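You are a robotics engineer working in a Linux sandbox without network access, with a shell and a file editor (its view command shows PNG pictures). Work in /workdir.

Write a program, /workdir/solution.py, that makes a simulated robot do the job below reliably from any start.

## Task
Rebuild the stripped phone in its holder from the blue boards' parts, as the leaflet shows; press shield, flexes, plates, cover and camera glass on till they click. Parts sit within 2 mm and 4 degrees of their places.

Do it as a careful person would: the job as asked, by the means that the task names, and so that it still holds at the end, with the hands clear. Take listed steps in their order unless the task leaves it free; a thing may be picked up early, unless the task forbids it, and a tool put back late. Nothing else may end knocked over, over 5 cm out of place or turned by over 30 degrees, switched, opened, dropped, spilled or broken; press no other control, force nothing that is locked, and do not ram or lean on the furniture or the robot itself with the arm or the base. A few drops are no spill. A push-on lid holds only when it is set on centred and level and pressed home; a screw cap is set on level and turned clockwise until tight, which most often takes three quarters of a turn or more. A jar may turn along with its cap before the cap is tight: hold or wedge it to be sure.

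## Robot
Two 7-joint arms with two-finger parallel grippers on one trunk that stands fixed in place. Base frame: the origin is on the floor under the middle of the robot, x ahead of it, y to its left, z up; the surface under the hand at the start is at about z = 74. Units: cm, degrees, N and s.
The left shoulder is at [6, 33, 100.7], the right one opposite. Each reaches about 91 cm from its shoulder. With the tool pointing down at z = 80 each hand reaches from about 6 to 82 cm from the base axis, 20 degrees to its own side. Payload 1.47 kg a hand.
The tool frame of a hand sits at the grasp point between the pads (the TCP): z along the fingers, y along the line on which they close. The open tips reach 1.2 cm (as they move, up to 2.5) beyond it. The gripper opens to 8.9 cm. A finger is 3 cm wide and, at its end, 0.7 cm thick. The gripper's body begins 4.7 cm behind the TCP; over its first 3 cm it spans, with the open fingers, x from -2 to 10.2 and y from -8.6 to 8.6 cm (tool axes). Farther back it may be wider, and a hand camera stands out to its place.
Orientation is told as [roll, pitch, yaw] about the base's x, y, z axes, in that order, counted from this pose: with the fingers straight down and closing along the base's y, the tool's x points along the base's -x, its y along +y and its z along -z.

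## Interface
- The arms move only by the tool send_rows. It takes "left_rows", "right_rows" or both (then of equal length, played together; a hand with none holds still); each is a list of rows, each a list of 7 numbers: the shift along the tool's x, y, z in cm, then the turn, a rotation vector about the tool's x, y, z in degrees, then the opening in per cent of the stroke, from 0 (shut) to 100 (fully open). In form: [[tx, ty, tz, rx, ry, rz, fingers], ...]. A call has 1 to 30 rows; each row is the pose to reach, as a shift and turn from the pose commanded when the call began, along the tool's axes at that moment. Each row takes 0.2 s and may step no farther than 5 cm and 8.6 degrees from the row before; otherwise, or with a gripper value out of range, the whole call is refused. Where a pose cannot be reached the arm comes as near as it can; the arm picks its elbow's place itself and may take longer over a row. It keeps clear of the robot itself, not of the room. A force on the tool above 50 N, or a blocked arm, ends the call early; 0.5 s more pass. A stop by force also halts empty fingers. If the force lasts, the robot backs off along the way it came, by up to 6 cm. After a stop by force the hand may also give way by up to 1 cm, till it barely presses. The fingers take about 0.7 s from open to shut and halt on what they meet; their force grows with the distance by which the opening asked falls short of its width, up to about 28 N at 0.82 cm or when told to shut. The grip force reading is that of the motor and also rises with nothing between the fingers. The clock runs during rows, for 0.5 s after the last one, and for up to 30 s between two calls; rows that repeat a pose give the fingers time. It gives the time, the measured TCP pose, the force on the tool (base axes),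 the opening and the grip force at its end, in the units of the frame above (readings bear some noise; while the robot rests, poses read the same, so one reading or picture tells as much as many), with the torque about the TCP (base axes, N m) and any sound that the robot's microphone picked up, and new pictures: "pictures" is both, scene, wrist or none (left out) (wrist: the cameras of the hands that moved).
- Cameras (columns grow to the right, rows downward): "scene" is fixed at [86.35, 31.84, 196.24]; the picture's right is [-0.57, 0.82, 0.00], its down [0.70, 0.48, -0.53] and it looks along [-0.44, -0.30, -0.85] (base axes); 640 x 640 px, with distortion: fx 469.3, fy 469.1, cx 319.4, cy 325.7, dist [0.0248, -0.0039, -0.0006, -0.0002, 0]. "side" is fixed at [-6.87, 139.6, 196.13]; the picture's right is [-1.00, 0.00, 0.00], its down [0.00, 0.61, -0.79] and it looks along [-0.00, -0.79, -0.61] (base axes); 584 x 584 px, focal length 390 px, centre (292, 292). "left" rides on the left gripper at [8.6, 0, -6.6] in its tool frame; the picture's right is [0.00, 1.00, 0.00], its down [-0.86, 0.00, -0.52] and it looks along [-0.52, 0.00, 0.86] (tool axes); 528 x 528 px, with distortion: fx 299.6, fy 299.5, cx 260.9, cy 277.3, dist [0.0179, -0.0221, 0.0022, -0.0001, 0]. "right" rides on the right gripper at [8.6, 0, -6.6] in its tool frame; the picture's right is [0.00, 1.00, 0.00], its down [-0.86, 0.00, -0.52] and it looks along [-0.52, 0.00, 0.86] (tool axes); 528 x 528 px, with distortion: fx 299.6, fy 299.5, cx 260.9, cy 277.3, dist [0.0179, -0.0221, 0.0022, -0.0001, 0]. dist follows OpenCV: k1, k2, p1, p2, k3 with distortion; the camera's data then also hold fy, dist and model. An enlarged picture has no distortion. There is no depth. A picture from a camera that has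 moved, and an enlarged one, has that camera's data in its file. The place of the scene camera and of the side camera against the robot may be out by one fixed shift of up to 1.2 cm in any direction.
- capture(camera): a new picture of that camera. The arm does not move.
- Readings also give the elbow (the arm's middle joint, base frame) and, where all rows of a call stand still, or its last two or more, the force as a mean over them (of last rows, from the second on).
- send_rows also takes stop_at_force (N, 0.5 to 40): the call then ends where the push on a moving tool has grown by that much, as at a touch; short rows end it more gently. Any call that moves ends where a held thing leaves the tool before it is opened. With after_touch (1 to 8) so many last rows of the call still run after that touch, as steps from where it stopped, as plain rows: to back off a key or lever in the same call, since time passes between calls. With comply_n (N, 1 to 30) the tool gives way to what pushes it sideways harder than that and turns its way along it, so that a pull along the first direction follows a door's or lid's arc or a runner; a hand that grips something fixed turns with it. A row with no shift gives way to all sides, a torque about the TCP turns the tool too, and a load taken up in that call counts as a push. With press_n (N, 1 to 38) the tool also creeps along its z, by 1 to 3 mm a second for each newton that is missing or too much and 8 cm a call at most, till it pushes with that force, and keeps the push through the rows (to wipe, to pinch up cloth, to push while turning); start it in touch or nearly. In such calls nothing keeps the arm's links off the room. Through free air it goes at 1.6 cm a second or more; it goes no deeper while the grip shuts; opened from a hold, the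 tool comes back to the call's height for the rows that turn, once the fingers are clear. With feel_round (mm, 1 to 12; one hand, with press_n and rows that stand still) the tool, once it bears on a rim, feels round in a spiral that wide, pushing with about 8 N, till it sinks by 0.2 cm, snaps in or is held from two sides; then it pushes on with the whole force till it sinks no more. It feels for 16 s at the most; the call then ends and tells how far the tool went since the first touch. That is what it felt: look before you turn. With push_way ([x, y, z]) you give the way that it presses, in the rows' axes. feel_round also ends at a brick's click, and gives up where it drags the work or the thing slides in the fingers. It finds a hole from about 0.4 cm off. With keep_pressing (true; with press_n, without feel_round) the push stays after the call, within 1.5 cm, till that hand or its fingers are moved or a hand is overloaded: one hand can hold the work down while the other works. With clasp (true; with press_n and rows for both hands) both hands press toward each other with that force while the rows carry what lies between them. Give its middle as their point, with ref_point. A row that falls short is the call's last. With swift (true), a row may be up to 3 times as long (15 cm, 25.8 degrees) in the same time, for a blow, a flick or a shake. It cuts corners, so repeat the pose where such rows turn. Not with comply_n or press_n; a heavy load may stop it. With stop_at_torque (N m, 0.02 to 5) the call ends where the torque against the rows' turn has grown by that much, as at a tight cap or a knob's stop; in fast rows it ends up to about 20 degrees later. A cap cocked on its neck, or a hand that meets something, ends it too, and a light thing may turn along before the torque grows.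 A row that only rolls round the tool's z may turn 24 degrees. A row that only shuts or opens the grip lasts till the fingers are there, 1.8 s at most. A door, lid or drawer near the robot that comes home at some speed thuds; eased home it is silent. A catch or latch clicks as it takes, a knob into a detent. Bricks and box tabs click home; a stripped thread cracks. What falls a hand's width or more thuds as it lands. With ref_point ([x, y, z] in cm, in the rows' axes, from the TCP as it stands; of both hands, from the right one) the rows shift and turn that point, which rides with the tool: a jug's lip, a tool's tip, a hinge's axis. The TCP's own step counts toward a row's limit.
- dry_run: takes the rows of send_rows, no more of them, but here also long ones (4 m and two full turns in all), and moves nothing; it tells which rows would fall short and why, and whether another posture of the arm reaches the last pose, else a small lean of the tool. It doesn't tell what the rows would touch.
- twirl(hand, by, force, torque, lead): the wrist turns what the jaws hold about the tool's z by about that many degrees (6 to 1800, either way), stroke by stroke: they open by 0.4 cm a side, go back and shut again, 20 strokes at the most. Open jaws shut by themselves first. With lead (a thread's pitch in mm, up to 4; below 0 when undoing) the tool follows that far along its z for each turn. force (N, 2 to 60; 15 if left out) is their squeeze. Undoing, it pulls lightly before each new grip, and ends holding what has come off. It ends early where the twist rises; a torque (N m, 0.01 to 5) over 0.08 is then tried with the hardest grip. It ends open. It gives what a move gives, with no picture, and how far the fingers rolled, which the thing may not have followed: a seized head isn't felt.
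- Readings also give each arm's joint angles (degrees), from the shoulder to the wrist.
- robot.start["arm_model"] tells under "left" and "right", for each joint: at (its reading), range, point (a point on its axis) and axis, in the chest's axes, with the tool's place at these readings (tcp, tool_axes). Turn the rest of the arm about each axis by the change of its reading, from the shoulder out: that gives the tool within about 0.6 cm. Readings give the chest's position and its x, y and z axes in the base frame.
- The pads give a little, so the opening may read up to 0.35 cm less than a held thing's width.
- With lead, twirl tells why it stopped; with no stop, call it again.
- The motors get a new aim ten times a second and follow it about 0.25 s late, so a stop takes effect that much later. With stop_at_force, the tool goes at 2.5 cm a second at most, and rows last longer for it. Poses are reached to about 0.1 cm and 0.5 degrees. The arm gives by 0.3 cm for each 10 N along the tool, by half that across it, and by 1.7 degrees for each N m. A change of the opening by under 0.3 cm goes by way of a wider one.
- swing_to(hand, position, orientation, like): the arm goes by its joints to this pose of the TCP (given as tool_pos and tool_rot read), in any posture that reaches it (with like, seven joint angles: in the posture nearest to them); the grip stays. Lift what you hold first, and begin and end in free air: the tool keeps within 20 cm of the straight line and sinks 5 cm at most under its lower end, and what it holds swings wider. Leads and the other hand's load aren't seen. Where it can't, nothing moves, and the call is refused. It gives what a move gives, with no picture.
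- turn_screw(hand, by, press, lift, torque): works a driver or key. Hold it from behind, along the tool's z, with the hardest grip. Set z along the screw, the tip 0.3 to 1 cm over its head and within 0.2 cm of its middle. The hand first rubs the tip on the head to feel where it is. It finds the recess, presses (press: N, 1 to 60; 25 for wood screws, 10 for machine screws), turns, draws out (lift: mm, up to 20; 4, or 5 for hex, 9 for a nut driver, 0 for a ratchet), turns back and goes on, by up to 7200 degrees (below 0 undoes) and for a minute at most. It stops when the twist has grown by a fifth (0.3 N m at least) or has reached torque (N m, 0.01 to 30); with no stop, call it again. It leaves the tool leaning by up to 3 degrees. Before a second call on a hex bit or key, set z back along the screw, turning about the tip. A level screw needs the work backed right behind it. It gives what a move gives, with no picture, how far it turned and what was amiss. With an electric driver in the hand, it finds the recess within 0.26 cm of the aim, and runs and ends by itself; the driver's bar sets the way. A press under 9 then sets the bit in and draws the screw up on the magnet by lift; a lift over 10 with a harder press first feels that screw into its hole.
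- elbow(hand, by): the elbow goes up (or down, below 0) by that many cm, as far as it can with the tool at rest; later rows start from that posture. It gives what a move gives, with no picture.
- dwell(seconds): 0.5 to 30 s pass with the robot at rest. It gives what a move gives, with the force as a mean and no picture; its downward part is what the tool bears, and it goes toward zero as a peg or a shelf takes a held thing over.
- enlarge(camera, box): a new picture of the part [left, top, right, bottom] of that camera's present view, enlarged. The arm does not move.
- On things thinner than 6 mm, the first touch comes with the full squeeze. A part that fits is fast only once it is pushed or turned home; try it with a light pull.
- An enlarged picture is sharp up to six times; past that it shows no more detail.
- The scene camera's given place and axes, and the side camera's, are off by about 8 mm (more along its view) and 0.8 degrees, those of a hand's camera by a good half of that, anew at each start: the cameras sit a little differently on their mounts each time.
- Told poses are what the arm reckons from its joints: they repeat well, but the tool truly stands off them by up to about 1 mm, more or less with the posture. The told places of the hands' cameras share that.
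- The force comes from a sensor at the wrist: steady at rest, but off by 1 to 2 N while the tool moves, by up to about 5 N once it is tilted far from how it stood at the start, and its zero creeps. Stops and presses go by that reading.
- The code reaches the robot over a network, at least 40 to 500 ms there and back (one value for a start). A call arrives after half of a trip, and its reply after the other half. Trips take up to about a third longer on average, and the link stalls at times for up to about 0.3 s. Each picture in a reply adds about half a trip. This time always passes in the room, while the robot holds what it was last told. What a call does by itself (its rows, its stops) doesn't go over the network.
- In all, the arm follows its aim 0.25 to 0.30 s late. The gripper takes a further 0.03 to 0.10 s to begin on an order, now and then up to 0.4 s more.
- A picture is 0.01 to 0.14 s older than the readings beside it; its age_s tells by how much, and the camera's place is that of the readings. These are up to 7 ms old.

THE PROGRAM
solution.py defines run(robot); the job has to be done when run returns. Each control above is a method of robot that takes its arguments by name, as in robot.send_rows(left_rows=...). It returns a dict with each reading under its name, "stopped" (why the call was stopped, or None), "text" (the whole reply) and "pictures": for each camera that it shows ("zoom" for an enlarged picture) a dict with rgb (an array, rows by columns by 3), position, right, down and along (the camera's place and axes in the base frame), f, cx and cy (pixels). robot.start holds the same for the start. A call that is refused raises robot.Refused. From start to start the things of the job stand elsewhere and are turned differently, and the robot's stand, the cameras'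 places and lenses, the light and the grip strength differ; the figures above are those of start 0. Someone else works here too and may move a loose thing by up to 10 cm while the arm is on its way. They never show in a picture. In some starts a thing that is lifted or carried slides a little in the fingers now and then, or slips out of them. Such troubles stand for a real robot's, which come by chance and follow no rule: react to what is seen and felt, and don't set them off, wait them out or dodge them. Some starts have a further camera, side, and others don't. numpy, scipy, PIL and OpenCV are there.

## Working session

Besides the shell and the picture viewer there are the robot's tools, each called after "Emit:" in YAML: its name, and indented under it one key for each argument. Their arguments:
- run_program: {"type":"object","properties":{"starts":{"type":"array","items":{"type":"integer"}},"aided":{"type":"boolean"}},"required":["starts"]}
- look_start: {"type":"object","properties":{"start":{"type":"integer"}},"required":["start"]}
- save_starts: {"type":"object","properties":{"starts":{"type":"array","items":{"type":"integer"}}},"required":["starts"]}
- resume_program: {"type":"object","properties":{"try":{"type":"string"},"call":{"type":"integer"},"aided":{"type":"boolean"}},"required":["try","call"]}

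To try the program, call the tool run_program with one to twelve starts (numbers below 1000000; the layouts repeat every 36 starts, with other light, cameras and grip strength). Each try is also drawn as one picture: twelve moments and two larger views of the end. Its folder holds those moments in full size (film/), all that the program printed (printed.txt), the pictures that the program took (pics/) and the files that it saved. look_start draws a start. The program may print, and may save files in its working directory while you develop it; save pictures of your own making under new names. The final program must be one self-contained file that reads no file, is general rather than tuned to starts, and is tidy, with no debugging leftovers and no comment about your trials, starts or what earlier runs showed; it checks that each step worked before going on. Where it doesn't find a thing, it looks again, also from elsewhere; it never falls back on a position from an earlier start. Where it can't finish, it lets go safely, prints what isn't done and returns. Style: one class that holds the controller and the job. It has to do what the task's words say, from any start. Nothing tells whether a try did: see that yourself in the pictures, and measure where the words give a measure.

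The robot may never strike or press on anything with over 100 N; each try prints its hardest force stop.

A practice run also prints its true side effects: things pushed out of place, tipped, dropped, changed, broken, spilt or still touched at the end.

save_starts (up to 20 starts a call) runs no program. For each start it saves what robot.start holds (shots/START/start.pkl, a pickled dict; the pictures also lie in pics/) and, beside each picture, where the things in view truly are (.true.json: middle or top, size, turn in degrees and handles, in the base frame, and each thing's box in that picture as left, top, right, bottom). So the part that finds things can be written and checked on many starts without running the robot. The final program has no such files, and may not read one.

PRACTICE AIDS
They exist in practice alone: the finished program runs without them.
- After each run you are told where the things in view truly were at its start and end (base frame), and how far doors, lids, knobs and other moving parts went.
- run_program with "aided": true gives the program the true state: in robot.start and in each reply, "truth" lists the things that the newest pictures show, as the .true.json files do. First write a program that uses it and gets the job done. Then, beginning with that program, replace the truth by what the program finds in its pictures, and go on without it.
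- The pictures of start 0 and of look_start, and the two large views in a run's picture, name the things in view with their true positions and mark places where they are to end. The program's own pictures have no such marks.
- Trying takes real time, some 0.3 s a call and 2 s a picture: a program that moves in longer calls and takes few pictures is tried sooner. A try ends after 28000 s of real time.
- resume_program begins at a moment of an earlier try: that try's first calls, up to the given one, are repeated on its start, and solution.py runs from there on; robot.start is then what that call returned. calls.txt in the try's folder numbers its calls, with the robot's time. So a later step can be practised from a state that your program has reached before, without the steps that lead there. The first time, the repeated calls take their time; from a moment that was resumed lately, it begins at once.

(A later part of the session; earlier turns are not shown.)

View /workdir/tmp/scenes0.png

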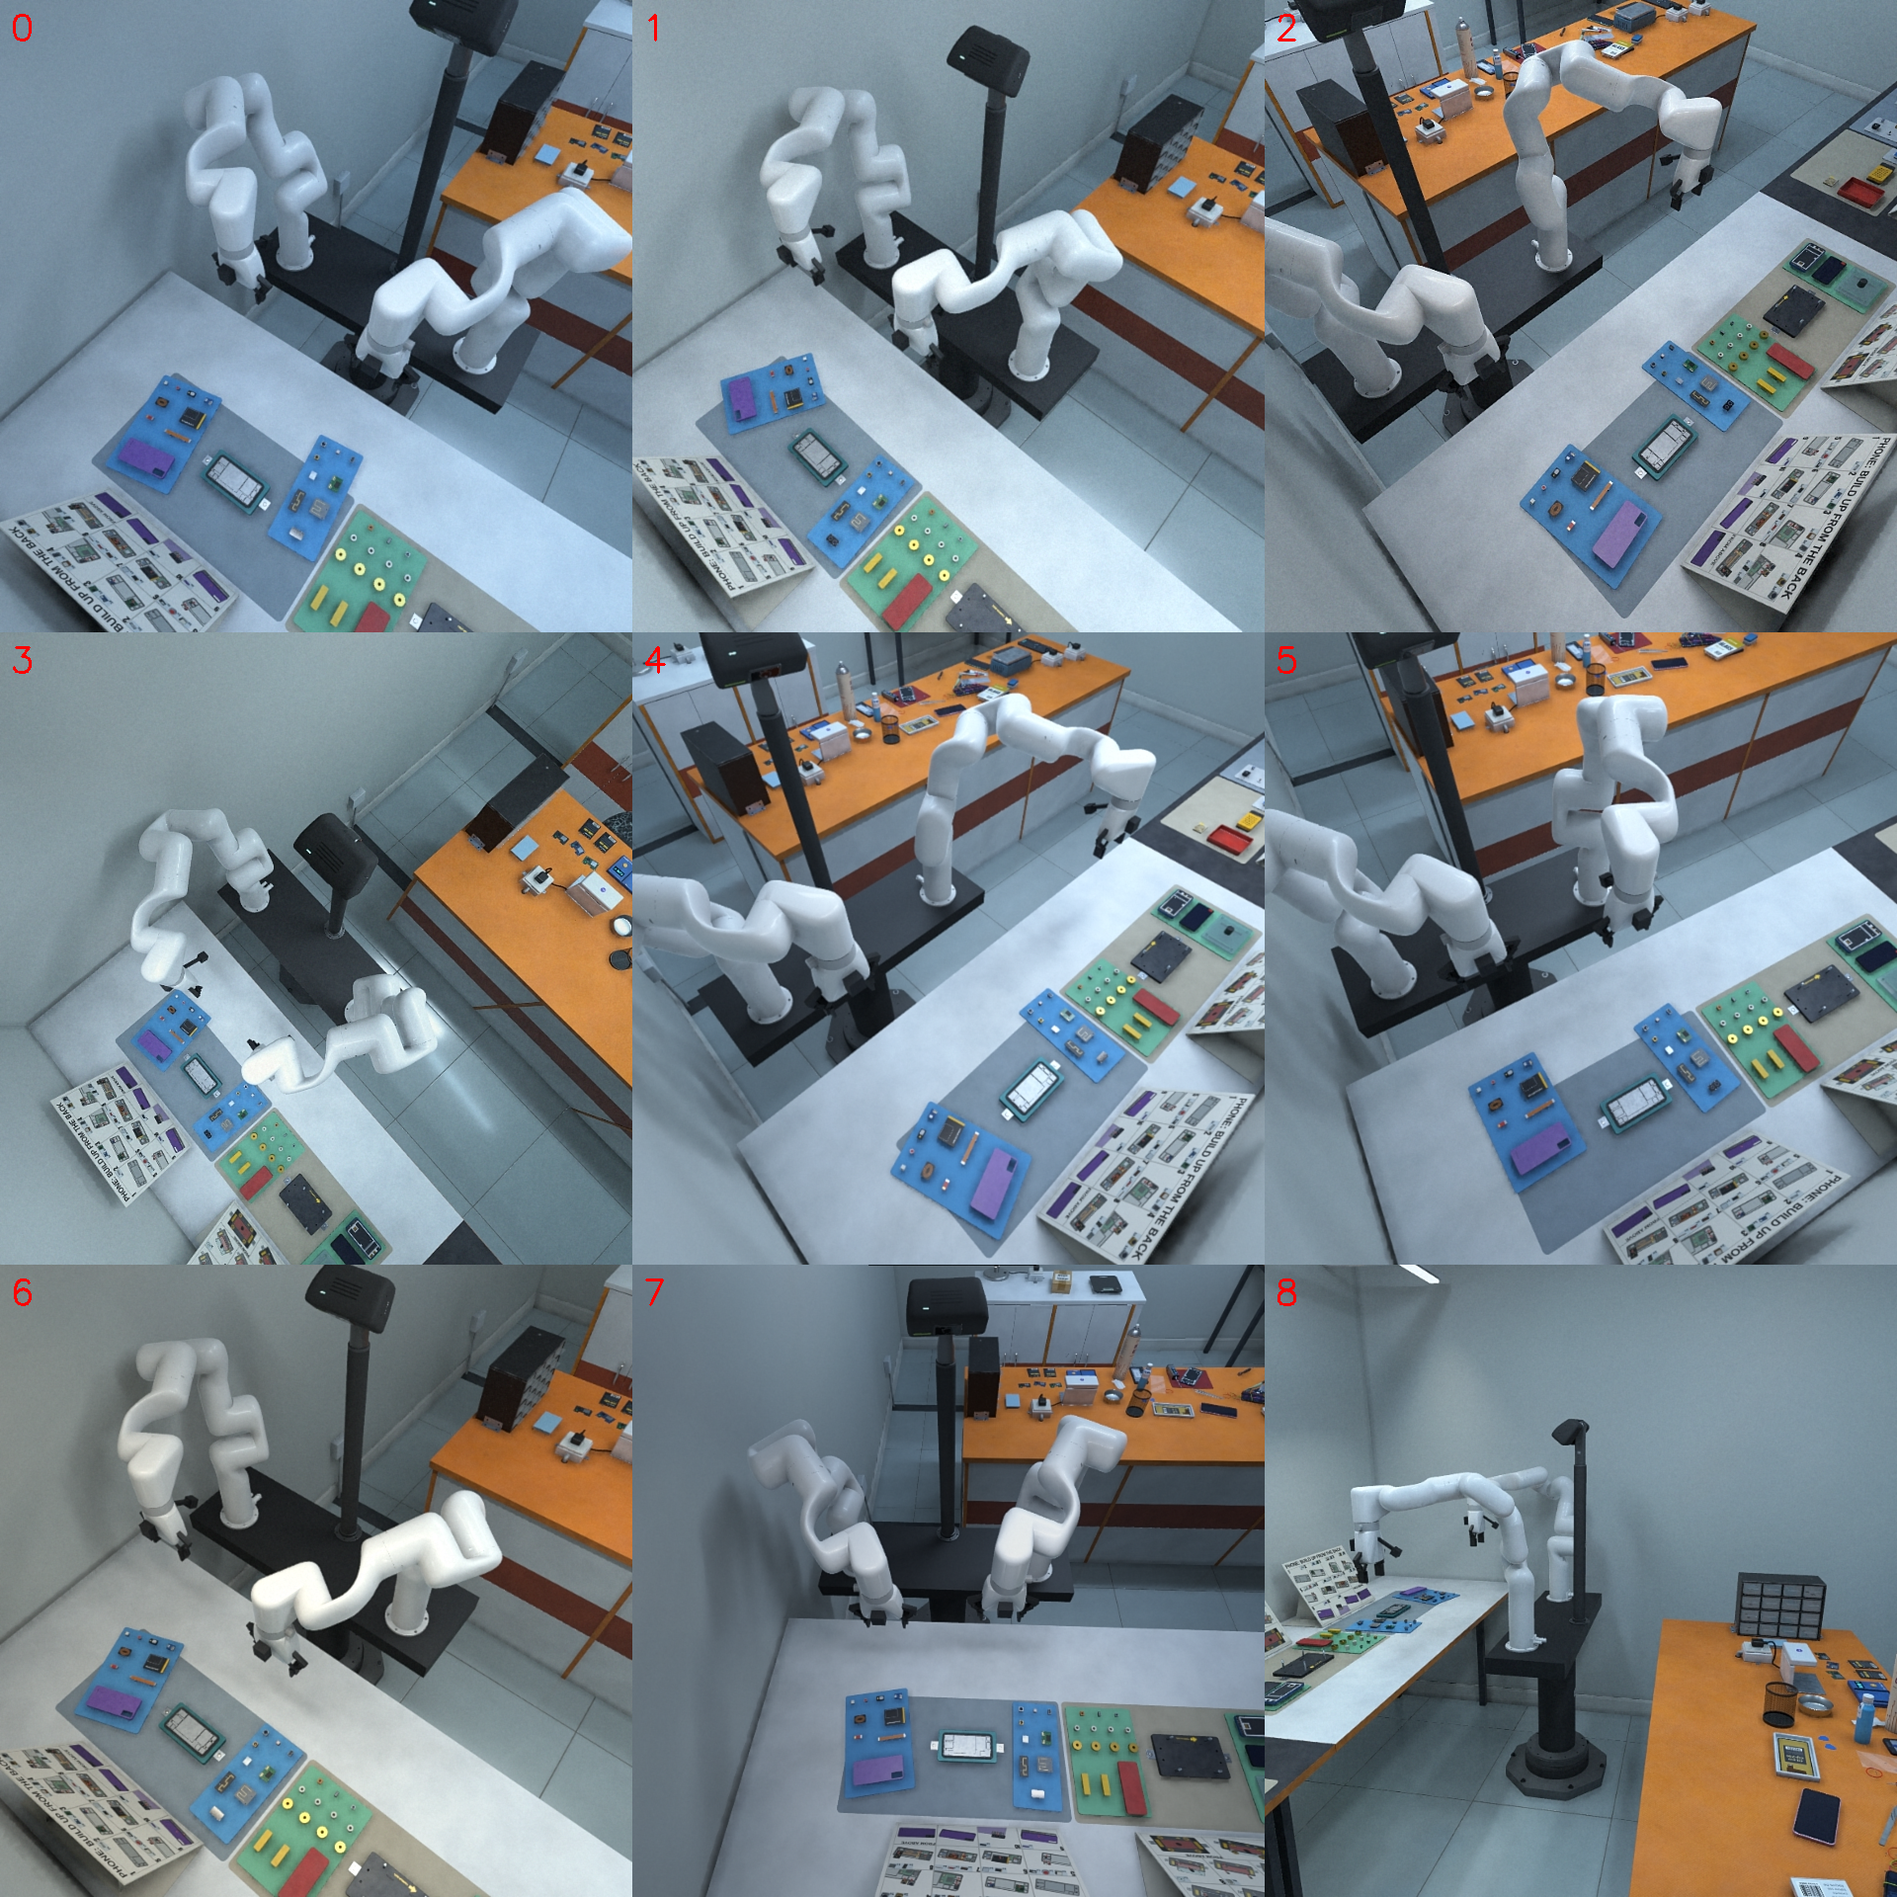

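```bash
cd /workdir; cat > base_explore.py <<'EOF'
import numpy as np, cv2, pickle
from scipy.spatial.transform import Rotation as Rot
R0=np.diag([-1.,1,-1])
def rmat(rpy): return Rot.from_euler('xyz',rpy,degrees=True).as_matrix()@R0
class X:
    def __init__(s,robot):
        s.r=robot; s.last=robot.start; s.n=0; s.grip={'left':100,'right':100}
        s.cmd={h:s.pose(h) for h in('left','right')}
    def pose(s,h): return np.array(s.last[h+'_tool_pos'],float),rmat(s.last[h+'_tool_rot'])
    def move(s,h,p,rpy,grip=None,step=4.0,hold=1,**kw):
        if grip is not None: s.grip[h]=grip
        p0,Ra=s.cmd[h]; Rb=rmat(rpy); p=np.array(p,float)
        d=Ra.T@(p-p0); rv=Rot.from_matrix(Ra.T@Rb).as_rotvec(degrees=True)
        n=int(max(1,np.ceil(np.linalg.norm(d)/step),np.ceil(np.linalg.norm(rv)/8)))
        rows=[[*(d*k/n),*(rv*k/n),s.grip[h]] for k in range(1,n+1)]
        rows+= [rows[-1]]*hold
        s.last=s.r.send_rows(**{h+'_rows':[[float(v) for v in r] for r in rows]},**kw)
        s.cmd[h]=(p,Rb) if not s.last['stopped'] else s.pose(h)
        print('move',h,np.round(p,2),rpy,'->',s.last[h+'_tool_pos'],s.last[h+'_tool_rot'],s.last[h+'_ft_force'],s.last[h+'_finger_gap'],s.last['stopped'],s.last['t'])
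        return s.last
    def save(s,name,pic):
        cv2.imwrite(name+'.png',pic['rgb'][...,::-1]); pickle.dump(pic,open(name+'.pkl','wb'))
    def cap(s,h,name):
        r=s.r.capture(camera=h); s.save(name,r['pictures'][h]); return r
    def zoom(s,h,box,name):
        r=s.r.enlarge(camera=h,box=box); s.save(name,r['pictures']['zoom']); return r
EOF
cat base_explore.py > solution.py; cat >> solution.py <<'EOF'
def run(robot):
    x=X(robot)
    print(robot.start.get('truth'))
    x.move('left',[43,35,106],[0,0,0])
    x.move('right',[70,-3,104],[0,-20,0])
    r=x.cap('right','leaf'); print(r['text'], r.keys()); print(r.get('truth'))
    for i,(l,t) in enumerate([(64,64),(264,64),(64,264),(264,264)]):
        r=x.zoom('right',[l,t,l+200,t+200],f'leaf{i}')
    print(r['text']); print({k:v for k,v in r['pictures']['zoom'].items() if k!='rgb'}, r['pictures']['zoom']['rgb'].shape)
    x.move('right',[66,-4,88],[0,0,0])
    r=x.cap('right','phone');print(r.get('truth'))
    x.move('right',[68,-26,92],[0,0,0])
    r=x.cap('right','rb');print(r.get('truth'))
    x.move('right',[50,-26,100],[0,0,0])
    x.move('left',[62,16,92],[0,0,0])
    r=x.cap('left','lb');print(r.get('truth'))
EOF
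```

```text
(no output)
```

Emit:
run_program:
  starts: [0]
  aided: true

```text
start 0: the program ran to its end; ended at 18 s after 14 calls; force stops 0; side effects: none; picture: runs/003_start0/film.png
truly, at the start (base frame, cm): green main board middle [60.7, 19.8, 75.5], turned -83.0 degrees; blue dock board middle [62.3, -21.3, 75.5], turned -78.0 degrees; ear speaker middle [53.1, 20.0, 75.5], turned -83.0 degrees; front camera middle [53.6, 15.9, 75.6], turned -83.0 degrees; main camera middle [54.1, 11.7, 75.7], turned -83.0 degrees; wide camera middle [58.0, 12.2, 75.7], turned -83.0 degrees; speaker box middle [63.4, -26.6, 75.6], turned -78.0 degrees; coin motor middle [64.2, -30.9, 75.5], turned -78.0 degrees; headphone jack middle [65.1, -34.8, 75.6], turned -78.0 degrees; slim battery middle [68.4, -21.4, 75.5], turned -78.0 degrees; charging coil middle [69.8, -31.5, 75.4], turned -78.0 degrees; chip shield middle [62.2, 13.9, 75.3], turned -83.0 degrees; long flex middle [74.2, -21.4, 75.2], turned -78.0 degrees; battery flex middle [74.8, -31.1, 75.2], turned -78.0 degrees; board cover plate middle [67.7, 19.8, 75.4], turned -83.0 degrees; dock cover plate middle [69.4, 14.2, 75.4], turned -83.0 degrees
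truly, at the end (base frame, cm): green main board middle [60.7, 19.8, 75.5], turned -83.0 degrees; blue dock board middle [62.3, -21.3, 75.5], turned -78.0 degrees; ear speaker middle [53.1, 20.0, 75.5], turned -83.0 degrees; front camera middle [53.6, 15.9, 75.6], turned -83.0 degrees; main camera middle [54.1, 11.7, 75.7], turned -83.0 degrees; wide camera middle [58.0, 12.2, 75.7], turned -83.0 degrees; speaker box middle [63.4, -26.6, 75.6], turned -78.0 degrees; coin motor middle [64.2, -30.9, 75.5], turned -78.0 degrees; headphone jack middle [65.1, -34.8, 75.6], turned -78.0 degrees; slim battery middle [68.4, -21.4, 75.5], turned -78.0 degrees; charging coil middle [69.8, -31.5, 75.4], turned -78.0 degrees; chip shield middle [62.2, 13.9, 75.3], turned -83.0 degrees; long flex middle [74.2, -21.4, 75.2], turned -78.0 degrees; battery flex middle [74.8, -31.1, 75.2], turned -78.0 degrees; board cover plate middle [67.7, 19.8, 75.4], turned -83.0 degrees; dock cover plate middle [69.4, 14.2, 75.4], turned -83.0 degrees
plate', 'centre': [69.4, 14.2, 75.4], 'size': [2.4, 5.3, 0.2], 'yaw': -83.0, 'tilt': 0, 'foot_top_z': [75.3, 75.5]}]
move right [ 50. -26. 100.] [0, 0, 0] -> [50.09, -25.96, 100.07] [0.0, -0.2, 0.0] [0.2, 0.1, 0.1] 8.88 None 14.1
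move left [62. 16. 92.] [0, 0, 0] -> [62.04, 16.09, 92.04] [0.0, 0.0, 0.0] [-0.1, -0.1, 0.3] 8.88 None 17.4
[{'name': 'green main board', 'centre': [60.7, 19.8, 75.5], 'size': [2.7, 3.6, 0.3], 'yaw': -83.0, 'tilt': 0, 'foot_top_z': [75.3, 75.6]}, {'name': 'blue dock board', 'centre': [62.3, -21.3, 75.5], 'size': [2.3, 1.6, 0.5], 'yaw': -78.0, 'tilt': 0, 'foot_top_z': [75.3, 75.8]}, {'name': 'ear speaker', 'centre': [53.1, 20.0, 75.5], 'size': [0.9, 1.5, 0.5], 'yaw': -83.0, 'tilt': 0, 'foot_top_z': [75.3, 75.8]}, {'name': 'front camera', 'centre': [53.6, 15.9, 75.6], 'size': [0.9, 0.9, 0.5], 'yaw': -83.0, 'tilt': 0, 'foot_top_z': [75.3, 75.8]}, {'name': 'main camera', 'centre': [54.1, 11.7, 75.7], 'size': [1.3, 1.3, 0.8], 'yaw': -83.0, 'tilt': 0, 'foot_top_z': [75.3, 76.1]}, {'name': 'wide camera', 'centre': [58.0, 12.2, 75.7], 'size': [1.1, 1.1, 0.8], 'yaw': -83.0, 'tilt': 0, 'foot_top_z': [75.3, 76.1]}, {'name': 'speaker box', 'centre': [63.4, -26.6, 75.6], 'size': [2.3, 1.3, 0.5], 'yaw': -78.0, 'tilt': 0, 'foot_top_z': [75.3, 75.8]}, {'name': 'coin motor', 'centre': [64.2, -30.9, 75.5], 'size': [1.0, 1.0, 0.4], 'yaw': -78.0, 'tilt': 0, 'foot_top_z': [75.3, 75.7]}, {'name': 'headphone jack', 'centre': [65.1, -34.8, 75.6], 'size': [1.1, 0.9, 0.5], 'yaw': -78.0, 'tilt': 0, 'foot_top_z': [75.3, 75.8]}, {'name': 'slim battery', 'centre': [68.4, -21.4, 75.5], 'size': [6.0, 4.6, 0.5], 'yaw': -78.0, 'tilt': 0, 'foot_top_z': [75.3, 75.8]}, {'name': 'charging coil', 'centre': [69.8, -31.5, 75.4], 'size': [3.4, 2.3, 0.1], 'yaw': -78.0, 'tilt': 0, 'foot_top_z': [75.3, 75.4]}, {'name': 'chip shield', 'centre': [62.2, 13.9, 75.3], 'size': [1.5, 1.9, 0.3], 'yaw': -83.0, 'tilt': 0, 'foot_top_z': [75.1, 75.4]}, {'name': 'long flex', 'centre': [74.2, -21.4, 75.2], 'size': [7.8, 0.8, 0.4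], 'yaw': -78.0, 'tilt': 0, 'foot_top_z': [75.0, 75.4]}, {'name': 'battery flex', 'centre': [74.8, -31.1, 75.2], 'size': [2.2, 0.8, 0.4], 'yaw': -78.0, 'tilt': 0, 'foot_top_z': [75.0, 75.4]}, {'name': 'board cover plate', 'centre': [67.7, 19.8, 75.4], 'size': [4.1, 3.9, 0.2], 'yaw': -83.0, 'tilt': 0, 'foot_top_z': [75.3, 75.5]}, {'name': 'dock cover plate', 'centre': [69.4, 14.2, 75.4], 'size': [2.4, 5.3, 0.2], 'yaw': -83.0, 'tilt': 0, 'foot_top_z': [75.3, 75.5]}]
```

```bash
cd /workdir; ls -R runs/003_start0 | head -60; cut -c1-400 runs/003_start0/printed.txt; cat runs/003_start0/calls.txt
```

```text
runs/003_start0:
calls.txt
film
film.png
lb.pkl
lb.png
leaf.pkl
leaf.png
leaf0.pkl
leaf0.png
leaf1.pkl
leaf1.png
leaf2.pkl
leaf2.png
leaf3.pkl
leaf3.png
phone.pkl
phone.png
pics
printed.txt
rb.pkl
rb.png
solution.py

runs/003_start0/film:
00_0s.png
01_0s.png
02_5s.png
03_5s.png
04_5s.png
05_11s.png
06_11s.png
07_17s.png
08_17s.png
09_17s.png
10_18s.png
11_18s.png

runs/003_start0/pics:
000_left.json
000_left.png
000_right.json
000_right.png
000_scene.json
000_scene.png
000_side.json
000_side.png
003_right.json
003_right.png
004_zoom.json
004_zoom.png
006_zoom.json
006_zoom.png
007_zoom.json
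007_zoom.png
008_zoom.json
008_zoom.png
010_right.json
010_right.png
013_right.json
[{'name': 'green main board', 'centre': [60.7, 19.8, 75.5], 'size': [2.7, 3.6, 0.3], 'yaw': -83.0, 'tilt': 0, 'foot_top_z': [75.3, 75.6]}, {'name': 'blue dock board', 'centre': [62.3, -21.3, 75.5], 'size': [2.3, 1.6, 0.5], 'yaw': -78.0, 'tilt': 0, 'foot_top_z': [75.3, 75.8]}, {'name': 'ear speaker', 'centre': [53.1, 20.0, 75.5], 'size': [0.9, 1.5, 0.5], 'yaw': -83.0, 'tilt': 0, 'foot_top_z': [75.3
move left [ 43.  35. 106.] [0, 0, 0] -> [42.95, 35.07, 106.01] [-0.1, 0.0, 0.0] [-0.2, -0.3, 0.3] 8.88 None 1.9
move right [ 70.  -3. 104.] [0, -20, 0] -> [69.99, -2.93, 103.97] [-0.1, -20.2, 0.0] [-0.1, -0.2, 0.3] 8.88 None 4.7
taken dict_keys(['stopped', 'text', 'taken', 'truth', 'pictures'])
[{'name': 'green main board', 'centre': [60.7, 19.8, 75.5], 'size': [2.7, 3.6, 0.3], 'yaw': -83.0, 'tilt': 0, 'foot_top_z': [75.3, 75.6]}, {'name': 'blue dock board', 'centre': [62.3, -21.3, 75.5], 'size': [2.3, 1.6, 0.5], 'yaw': -78.0, 'tilt': 0, 'foot_top_z': [75.3, 75.8]}, {'name': 'ear speaker', 'centre': [53.1, 20.0, 75.5], 'size': [0.9, 1.5, 0.5], 'yaw': -83.0, 'tilt': 0, 'foot_top_z': [75.3
2.64 times; it has an f, cx and cy of its own
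{'position': array([ 59.65,  -2.94, 107.25]), 'right': array([ 5.0e-04,  1.0e+00, -2.1e-03]), 'down': array([0.6239, 0.0013, 0.7815]), 'along': array([ 0.7815, -0.0017, -0.6239]), 'f': 792.2, 'cx': -8.1, 'cy': 36.2, 'age_s': 0.049} (528, 528, 3)
move right [66. -4. 88.] [0, 0, 0] -> [66.01, -3.98, 87.99] [0.0, -0.2, 0.0] [0.1, 0.3, 0.1] 8.88 None 8.0
[{'name': 'green main board', 'centre': [60.7, 19.8, 75.5], 'size': [2.7, 3.6, 0.3], 'yaw': -83.0, 'tilt': 0, 'foot_top_z': [75.3, 75.6]}, {'name': 'blue dock board', 'centre': [62.3, -21.3, 75.5], 'size': [2.3, 1.6, 0.5], 'yaw': -78.0, 'tilt': 0, 'foot_top_z': [75.3, 75.8]}, {'name': 'ear speaker', 'centre': [53.1, 20.0, 75.5], 'size': [0.9, 1.5, 0.5], 'yaw': -83.0, 'tilt': 0, 'foot_top_z': [75.3
move right [ 68. -26.  92.] [0, 0, 0] -> [68.03, -26.11, 91.93] [0.0, -0.2, 0.0] [-0.1, 0.1, 0.3] 8.88 None 11.2
[{'name': 'green main board', 'centre': [60.7, 19.8, 75.5], 'size': [2.7, 3.6, 0.3], 'yaw': -83.0, 'tilt': 0, 'foot_top_z': [75.3, 75.6]}, {'name': 'blue dock board', 'centre': [62.3, -21.3, 75.5], 'size': [2.3, 1.6, 0.5], 'yaw': -78.0, 'tilt': 0, 'foot_top_z': [75.3, 75.8]}, {'name': 'ear speaker', 'centre': [53.1, 20.0, 75.5], 'size': [0.9, 1.5, 0.5], 'yaw': -83.0, 'tilt': 0, 'foot_top_z': [75.3
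move right [ 50. -26. 100.] [0, 0, 0] -> [50.09, -25.96, 100.07] [0.0, -0.2, 0.0] [0.2, 0.1, 0.1] 8.88 None 14.1
move left [62. 16. 92.] [0, 0, 0] -> [62.04, 16.09, 92.04] [0.0, 0.0, 0.0] [-0.1, -0.1, 0.3] 8.88 None 17.4
[{'name': 'green main board', 'centre': [60.7, 19.8, 75.5], 'size': [2.7, 3.6, 0.3], 'yaw': -83.0, 'tilt': 0, 'foot_top_z': [75.3, 75.6]}, {'name': 'blue dock board', 'centre': [62.3, -21.3, 75.5], 'size': [2.3, 1.6, 0.5], 'yaw': -78.0, 'tilt': 0, 'foot_top_z': [75.3, 75.8]}, {'name': 'ear speaker', 'centre': [53.1, 20.0, 75.5], 'size': [0.9, 1.5, 0.5], 'yaw': -83.0, 'tilt': 0, 'foot_top_z': [75.3
1 1.9 s send_rows
2 4.7 s send_rows
3 4.9 s capture
4 5.2 s enlarge
5 5.5 s enlarge
6 5.7 s enlarge
7 6.0 s enlarge
8 8.0 s send_rows
9 8.2 s capture
10 11.2 s send_rows
11 11.3 s capture
12 14.1 s send_rows
13 17.4 s send_rows
14 17.5 s capture
```

View /workdir/runs/003_start0/film.png

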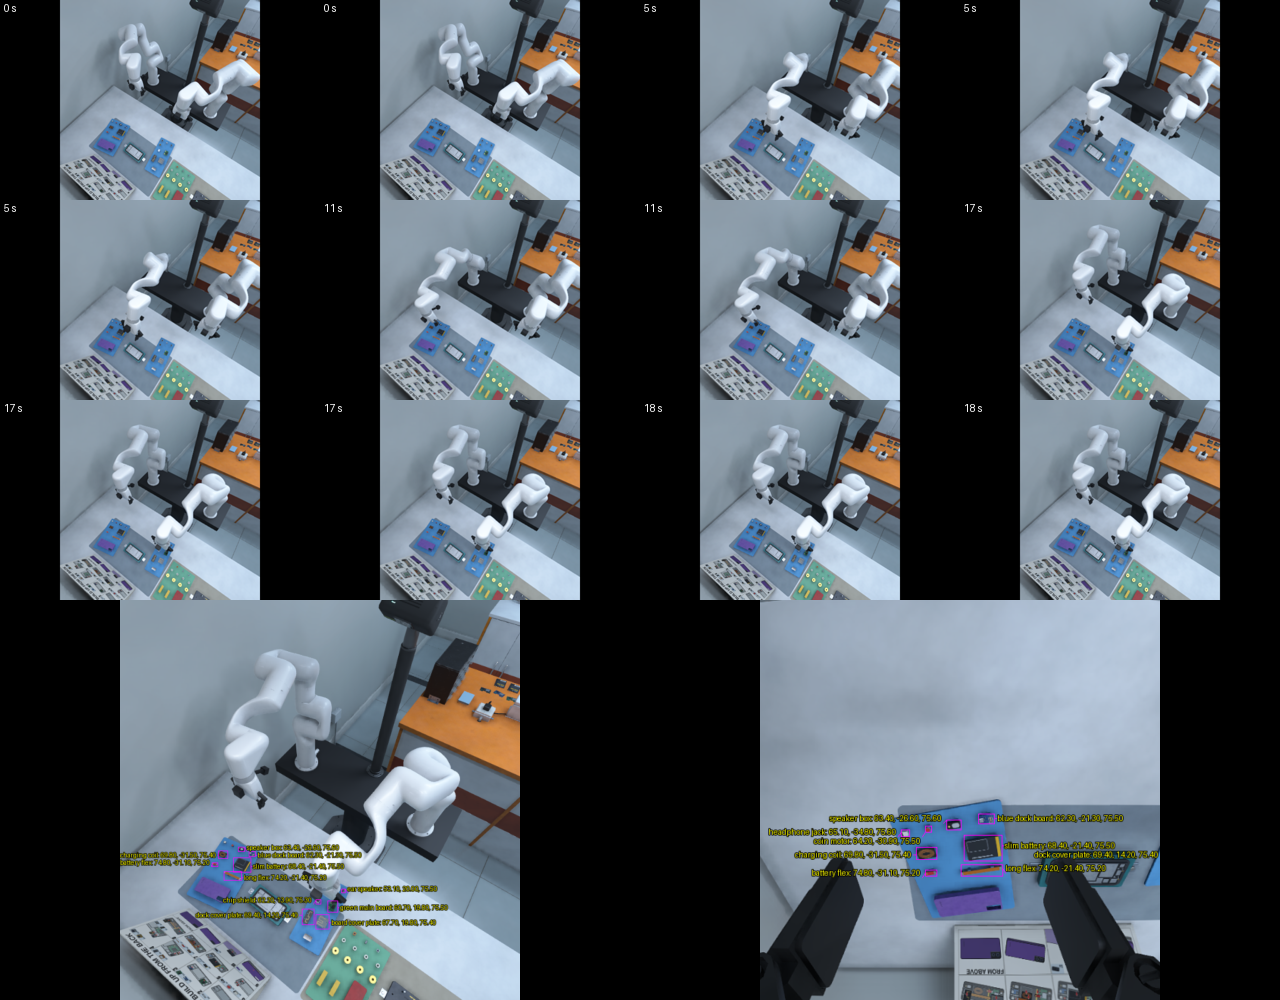

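View /workdir/runs/003_start0/leaf.png

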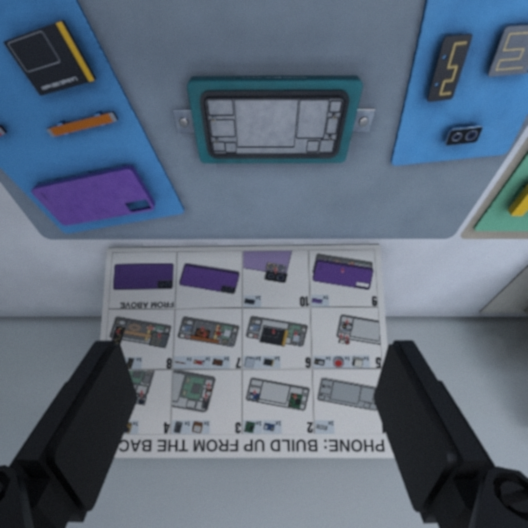

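View /workdir/runs/003_start0/phone.png

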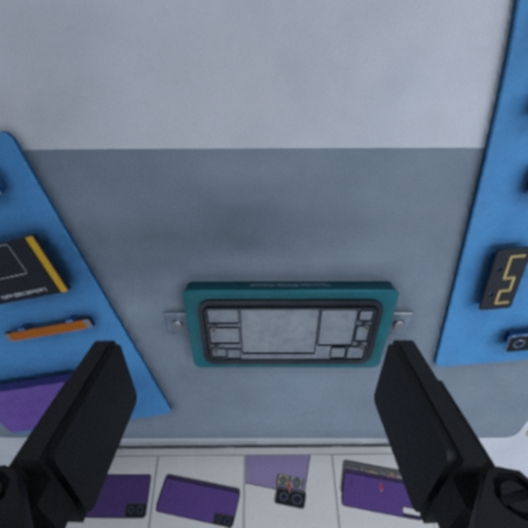

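View /workdir/runs/003_start0/rb.png

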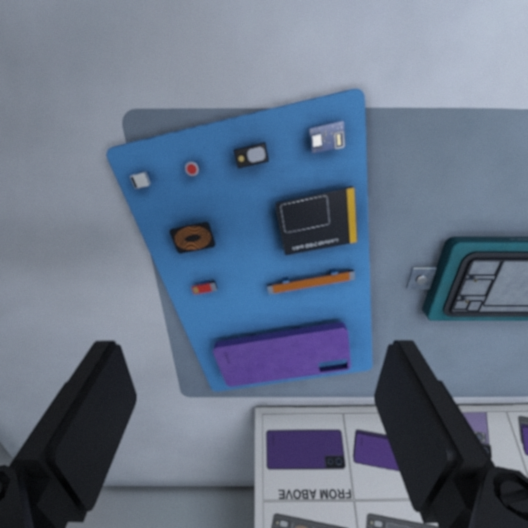

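View /workdir/runs/003_start0/lb.png

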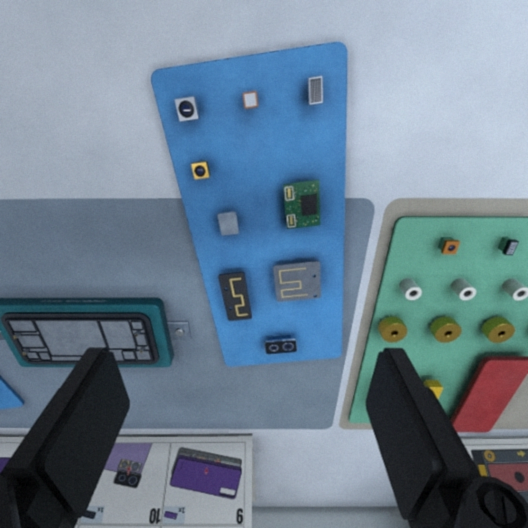

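```bash
cd /workdir; cat base_explore.py > solution.py; cat >> solution.py <<'EOF'
def proj(pic,P):
    d=np.array(P,float)-pic['position']; z=d@pic['along']
    return np.array([pic['cx']+pic['f']*(d@pic['right'])/z,pic['cy']+pic['f']*(d@pic['down'])/z]),z
def zat(x,h,pic,P,size,name):
    c,z=proj(pic,P); r=max(size/2*pic['f']/z,30)
    c=np.clip(c,r,527-r)
    return x.zoom(h,[int(c[0]-r),int(c[1]-r),int(c[0]-r)+int(2*r),int(c[1]-r)+int(2*r)],name)
def run(robot):
    x=X(robot)
    x.move('left',[43,40,106],[0,0,0])
    x.move('right',[76,-4,104],[0,-40,0])
    r=x.cap('right','leaf')
    x.move('right',[70,-4,96],[0,25,0])
    r=x.cap('right','phone'); pic=r['pictures']['right']
    for i,y in enumerate([-10,-4,2]):
        zat(x,'right',pic,[73,y,75.5],9,f'phone{i}')
EOF
```

```text
(no output)
```

Emit:
run_program:
  starts: [0]

```text
start 0: the program ran to its end; ended at 8 s after 8 calls; force stops 0; side effects: none; picture: runs/004_start0/film.png
truly, at the start (base frame, cm): green main board middle [60.7, 19.8, 75.5], turned -83.0 degrees; blue dock board middle [62.3, -21.3, 75.5], turned -78.0 degrees; ear speaker middle [53.1, 20.0, 75.5], turned -83.0 degrees; front camera middle [53.6, 15.9, 75.6], turned -83.0 degrees; main camera middle [54.1, 11.7, 75.7], turned -83.0 degrees; wide camera middle [58.0, 12.2, 75.7], turned -83.0 degrees; speaker box middle [63.4, -26.6, 75.6], turned -78.0 degrees; coin motor middle [64.2, -30.9, 75.5], turned -78.0 degrees; headphone jack middle [65.1, -34.8, 75.6], turned -78.0 degrees; slim battery middle [68.4, -21.4, 75.5], turned -78.0 degrees; charging coil middle [69.8, -31.5, 75.4], turned -78.0 degrees; chip shield middle [62.2, 13.9, 75.3], turned -83.0 degrees; long flex middle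 [74.2, -21.4, 75.2], turned -78.0 degrees; battery flex middle [74.8, -31.1, 75.2], turned -78.0 degrees; board cover plate middle [67.7, 19.8, 75.4], turned -83.0 degrees; dock cover plate middle [69.4, 14.2, 75.4], turned -83.0 degrees
truly, at the end (base frame, cm): green main board middle [60.7, 19.8, 75.5], turned -83.0 degrees; blue dock board middle [62.3, -21.3, 75.5], turned -78.0 degrees; ear speaker middle [53.1, 20.0, 75.5], turned -83.0 degrees; front camera middle [53.6, 15.9, 75.6], turned -83.0 degrees; main camera middle [54.1, 11.7, 75.7], turned -83.0 degrees; wide camera middle [58.0, 12.2, 75.7], turned -83.0 degrees; speaker box middle [63.4, -26.6, 75.6], turned -78.0 degrees; slim battery middle [68.4, -21.4, 75.5], turned -78.0 degrees; charging coil middle [69.8, -31.5, 75.4], turned -78.0 degrees; chip shield middle [62.2, 13.9, 75.3], turned -83.0 degrees; long flex middle [74.2, -21.4, 75.2], turned -78.0 degrees; battery flex middle [74.8, -31.1, 75.2], turned -78.0 degrees; board cover plate middle [67.7, 19.8, 75.4], turned -83.0 degrees; dock cover plate middle [69.4, 14.2, 75.4], turned -83.0 degrees; purple back cover middle [83.1, -23.7, 75.8], turned -78.0 degrees; camera glass middle [75.4, 18.5, 75.5], turned -83.0 degrees
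move left [ 43.  40. 106.] [0, 0, 0] -> [43.0, 40.06, 105.94] [-0.1, 0.0, 0.0] [0.4, -0.4, 0.2] 8.88 None 2.1
move right [ 76.  -4. 104.] [0, -40, 0] -> [75.99, -4.0, 103.98] [-0.2, -39.9, 0.3] [0.0, 0.0, 0.1] 8.88 None 5.0
move right [70. -4. 96.] [0, 25, 0] -> [73.52, -3.96, 100.68] [0.0, -13.4, 0.0] [-0.7, 0.2, -0.1] 8.88 None 6.7
```

View /workdir/runs/004_start0/leaf.png

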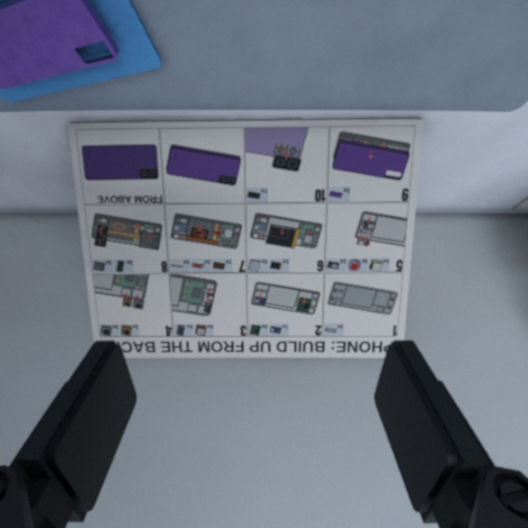

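View /workdir/runs/004_start0/phone1.png

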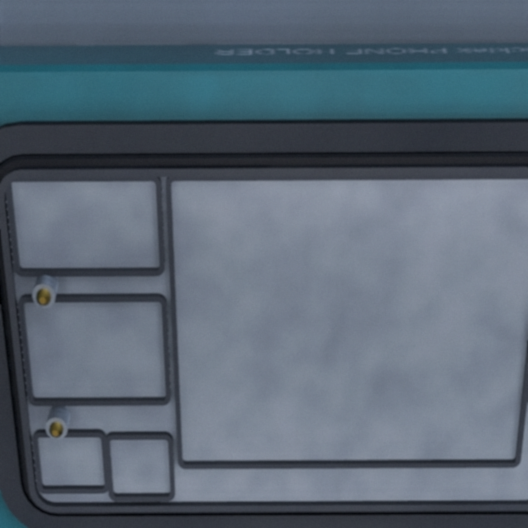

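```bash
cd /workdir; cat runs/004_start0/calls.txt
```

```text
1 2.1 s send_rows
2 5.0 s send_rows
3 5.1 s capture
4 6.7 s send_rows
5 6.9 s capture
6 7.2 s enlarge
7 7.4 s enlarge
8 7.7 s enlarge
```

```bash
cd /workdir; cat base_explore.py > solution.py; cat >> solution.py <<'EOF'
def proj(pic,P):
    d=np.array(P,float)-pic['position']; z=d@pic['along']
    return np.array([pic['cx']+pic['f']*(d@pic['right'])/z,pic['cy']+pic['f']*(d@pic['down'])/z]),z
def zat(x,h,pic,P,size,name):
    c,z=proj(pic,P); r=max(size/2*pic['f']/z,30)
    c=np.clip(c,r,527-r)
    return x.zoom(h,[int(c[0]-r),int(c[1]-r),int(c[0]-r)+int(2*r),int(c[1]-r)+int(2*r)],name)
def run(robot):
    x=X(robot)
    x.move('left',[43,40,106],[0,0,0])
    x.move('right',[76,-4,104],[0,-40,0])
    r=x.cap('right','leaf')
    cs={1:(362,303),2:(286,303),3:(208,303),4:(132,303),5:(368,237),6:(287,237),7:(207,237),8:(126,237),9:(371,165),10:(287,165),11:(204,165),12:(121,165)}
    for k,(u,v) in cs.items(): x.zoom('right',[u-44,v-44,u+44,v+44],f'panel{k}')
    r=x.move('right',[70,-4,96],[0,25,0]); print(r['text'])
    print(robot.dry_run(right_rows=[[0,0,0,0,20,0,100],[0,0,0,0,40,0,100]]))
    r=x.move('right',[70,-4,96],[0,25,0]); print(r['text'])
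EOF
```

```text
(no output)
```

Emit:
run_program:
  starts: [0]

```text
start 0: the program ran to its end; ended at 12 s after 18 calls; force stops 0; side effects: none; picture: runs/005_start0/film.png
truly, at the start (base frame, cm): green main board middle [60.7, 19.8, 75.5], turned -83.0 degrees; blue dock board middle [62.3, -21.3, 75.5], turned -78.0 degrees; ear speaker middle [53.1, 20.0, 75.5], turned -83.0 degrees; front camera middle [53.6, 15.9, 75.6], turned -83.0 degrees; main camera middle [54.1, 11.7, 75.7], turned -83.0 degrees; wide camera middle [58.0, 12.2, 75.7], turned -83.0 degrees; speaker box middle [63.4, -26.6, 75.6], turned -78.0 degrees; coin motor middle [64.2, -30.9, 75.5], turned -78.0 degrees; headphone jack middle [65.1, -34.8, 75.6], turned -78.0 degrees; slim battery middle [68.4, -21.4, 75.5], turned -78.0 degrees; charging coil middle [69.8, -31.5, 75.4], turned -78.0 degrees; chip shield middle [62.2, 13.9, 75.3], turned -83.0 degrees; long flex middle [74.2, -21.4, 75.2], turned -78.0 degrees; battery flex middle [74.8, -31.1, 75.2], turned -78.0 degrees; board cover plate middle [67.7, 19.8, 75.4], turned -83.0 degrees; dock cover plate middle [69.4, 14.2, 75.4], turned -83.0 degrees
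truly, at the end (base frame, cm): green main board middle [60.7, 19.8, 75.5], turned -83.0 degrees; blue dock board middle [62.3, -21.3, 75.5], turned -78.0 degrees; ear speaker middle [53.1, 20.0, 75.5], turned -83.0 degrees; front camera middle [53.6, 15.9, 75.6], turned -83.0 degrees; main camera middle [54.1, 11.7, 75.7], turned -83.0 degrees; wide camera middle [58.0, 12.2, 75.7], turned -83.0 degrees; speaker box middle [63.4, -26.6, 75.6], turned -78.0 degrees; slim battery middle [68.4, -21.4, 75.5], turned -78.0 degrees; charging coil middle [69.8, -31.5, 75.4], turned -78.0 degrees; chip shield middle [62.2, 13.9, 75.3], turned -83.0 degrees; long flex middle [74.2, -21.4, 75.2], turned -78.0 degrees; battery flex middle [74.8, -31.1, 75.2], turned -78.0 degrees; board cover plate middle [67.7, 19.8, 75.4], turned -83.0 degrees; dock cover plate middle [69.4, 14.2, 75.4], turned -83.0 degrees; purple back cover middle [83.1, -23.7, 75.8], turned -78.0 degrees; camera glass middle [75.4, 18.5, 75.5], turned -83.0 degrees
. 106.] [0, 0, 0] -> [43.0, 40.06, 105.94] [-0.1, 0.0, 0.0] [0.4, -0.4, 0.2] 8.88 None 2.1
move right [ 76.  -4. 104.] [0, -40, 0] -> [75.99, -4.0, 103.98] [-0.2, -39.9, 0.3] [0.0, 0.0, 0.1] 8.88 None 5.0
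move right [70. -4. 96.] [0, 25, 0] -> [73.53, -4.03, 100.7] [-0.1, -13.5, 0.0] [0.0, 0.0, 0.2] 8.88 None 10.3
t: 10.3
left_tool_pos: [43.03, 39.96, 105.91]
left_tool_rot: [0.0, 0.0, 0.0]
left_ft_force: [-0.3, -0.2, 0.1]
left_wrist_torque: [0.03, -0.04, 0.0]
left_finger_gap: 8.88
left_gripper_force: 0.1
left_joint angles: [37.0, -26.7, -38.1, 121.2, -16.3, 80.8, -175.3]
left_elbow: [0.39, 41.3, 128.71]
right_tool_pos: [73.53, -4.03, 100.7]
right_tool_rot: [-0.1, -13.5, 0.0]
right_ft_force: [0.0, 0.0, 0.2]
right_wrist_torque: [-0.01, 0.01, 0.0]
right_finger_gap: 8.88
right_gripper_force: 0.1
right_joint angles: [33.6, 60.3, -37.4, 26.0, 28.0, 85.5, -162.1]
right_elbow: [30.68, -20.4, 111.6]
right hand out of reach, approached as far as the arm can: row 4 (row 4: the arm is stretched; short by 0.3 cm and 2.0 degrees)
right joints allow a turn about the tool's z of: [340.0, -10.0]
chest position: [-0.0, 0.01, 100.71]
chest axes: [[1.0, 0.0, 0.0001], [0.0, 1.0, 0.0], [-0.0001, 0.0, 1.0]]
{'stopped': None, 'text': 'right hand would fall short: row 1, 2 (row 1: the arm is stretched; short by 0.1 cm and 19.0 degrees; no clear posture reaches the last pose from here)', 'right hand would fall short': 'row 1, 2 (row 1: the arm is stretched; short by 0.1 cm and 19.0 degrees; no clear posture reaches the last pose from here)', 'pictures': {}}
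move right [70. -4. 96.] [0, 25, 0] -> [73.53, -4.01, 100.72] [-0.1, -13.5, 0.0] [-0.3, 0.1, 0.2] 8.88 None 11.8
t: 11.8
left_tool_pos: [43.01, 39.97, 105.91]
left_tool_rot: [0.0, 0.0, 0.0]
left_ft_force: [-0.1, 0.0, 0.1]
left_mean force: [-0.1, -0.13, 0.17]
left_wrist_torque: [0.01, -0.01, 0.0]
left_finger_gap: 8.88
left_gripper_force: 0.0
left_joint angles: [37.0, -26.8, -38.1, 121.2, -16.3, 80.8, -175.3]
left_elbow: [0.39, 41.3, 128.71]
right_tool_pos: [73.53, -4.01, 100.72]
right_tool_rot: [-0.1, -13.5, 0.0]
right_ft_force: [-0.3, 0.1, 0.2]
right_mean force: [0.01, 0.02, 0.16]
right_wrist_torque: [-0.01, -0.03, 0.0]
right_finger_gap: 8.88
right_gripper_force: 0.1
right_joint angles: [34.0, 59.8, -37.6, 27.0, 28.0, 85.0, -162.3]
right_elbow: [30.5, -20.3, 111.79]
right joints allow a turn about the tool's z of: [340.0, -10.0]
chest position: [-0.0, 0.01, 100.71]
chest axes: [[1.0, 0.0, 0.0], [0.0, 1.0, 0.0], [0.0, 0.0, 1.0]]
```

```bash
cd /workdir; python3 -c "
import cv2,numpy as np
ims=[cv2.imread(f'runs/005_start0/panel{k}.png')[::-1,::-1] for k in range(1,13)]
ims=[np.clip(i*1.35,0,255).astype(np.uint8) for i in ims]
cv2.imwrite('tmp/pA.png',np.vstack([np.hstack(ims[0:3]),np.hstack(ims[3:6])]))
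cv2.imwrite('tmp/pB.png',np.vstack([np.hstack(ims[6:9]),np.hstack(ims[9:12])]))
"
```

```text
(no output)
```

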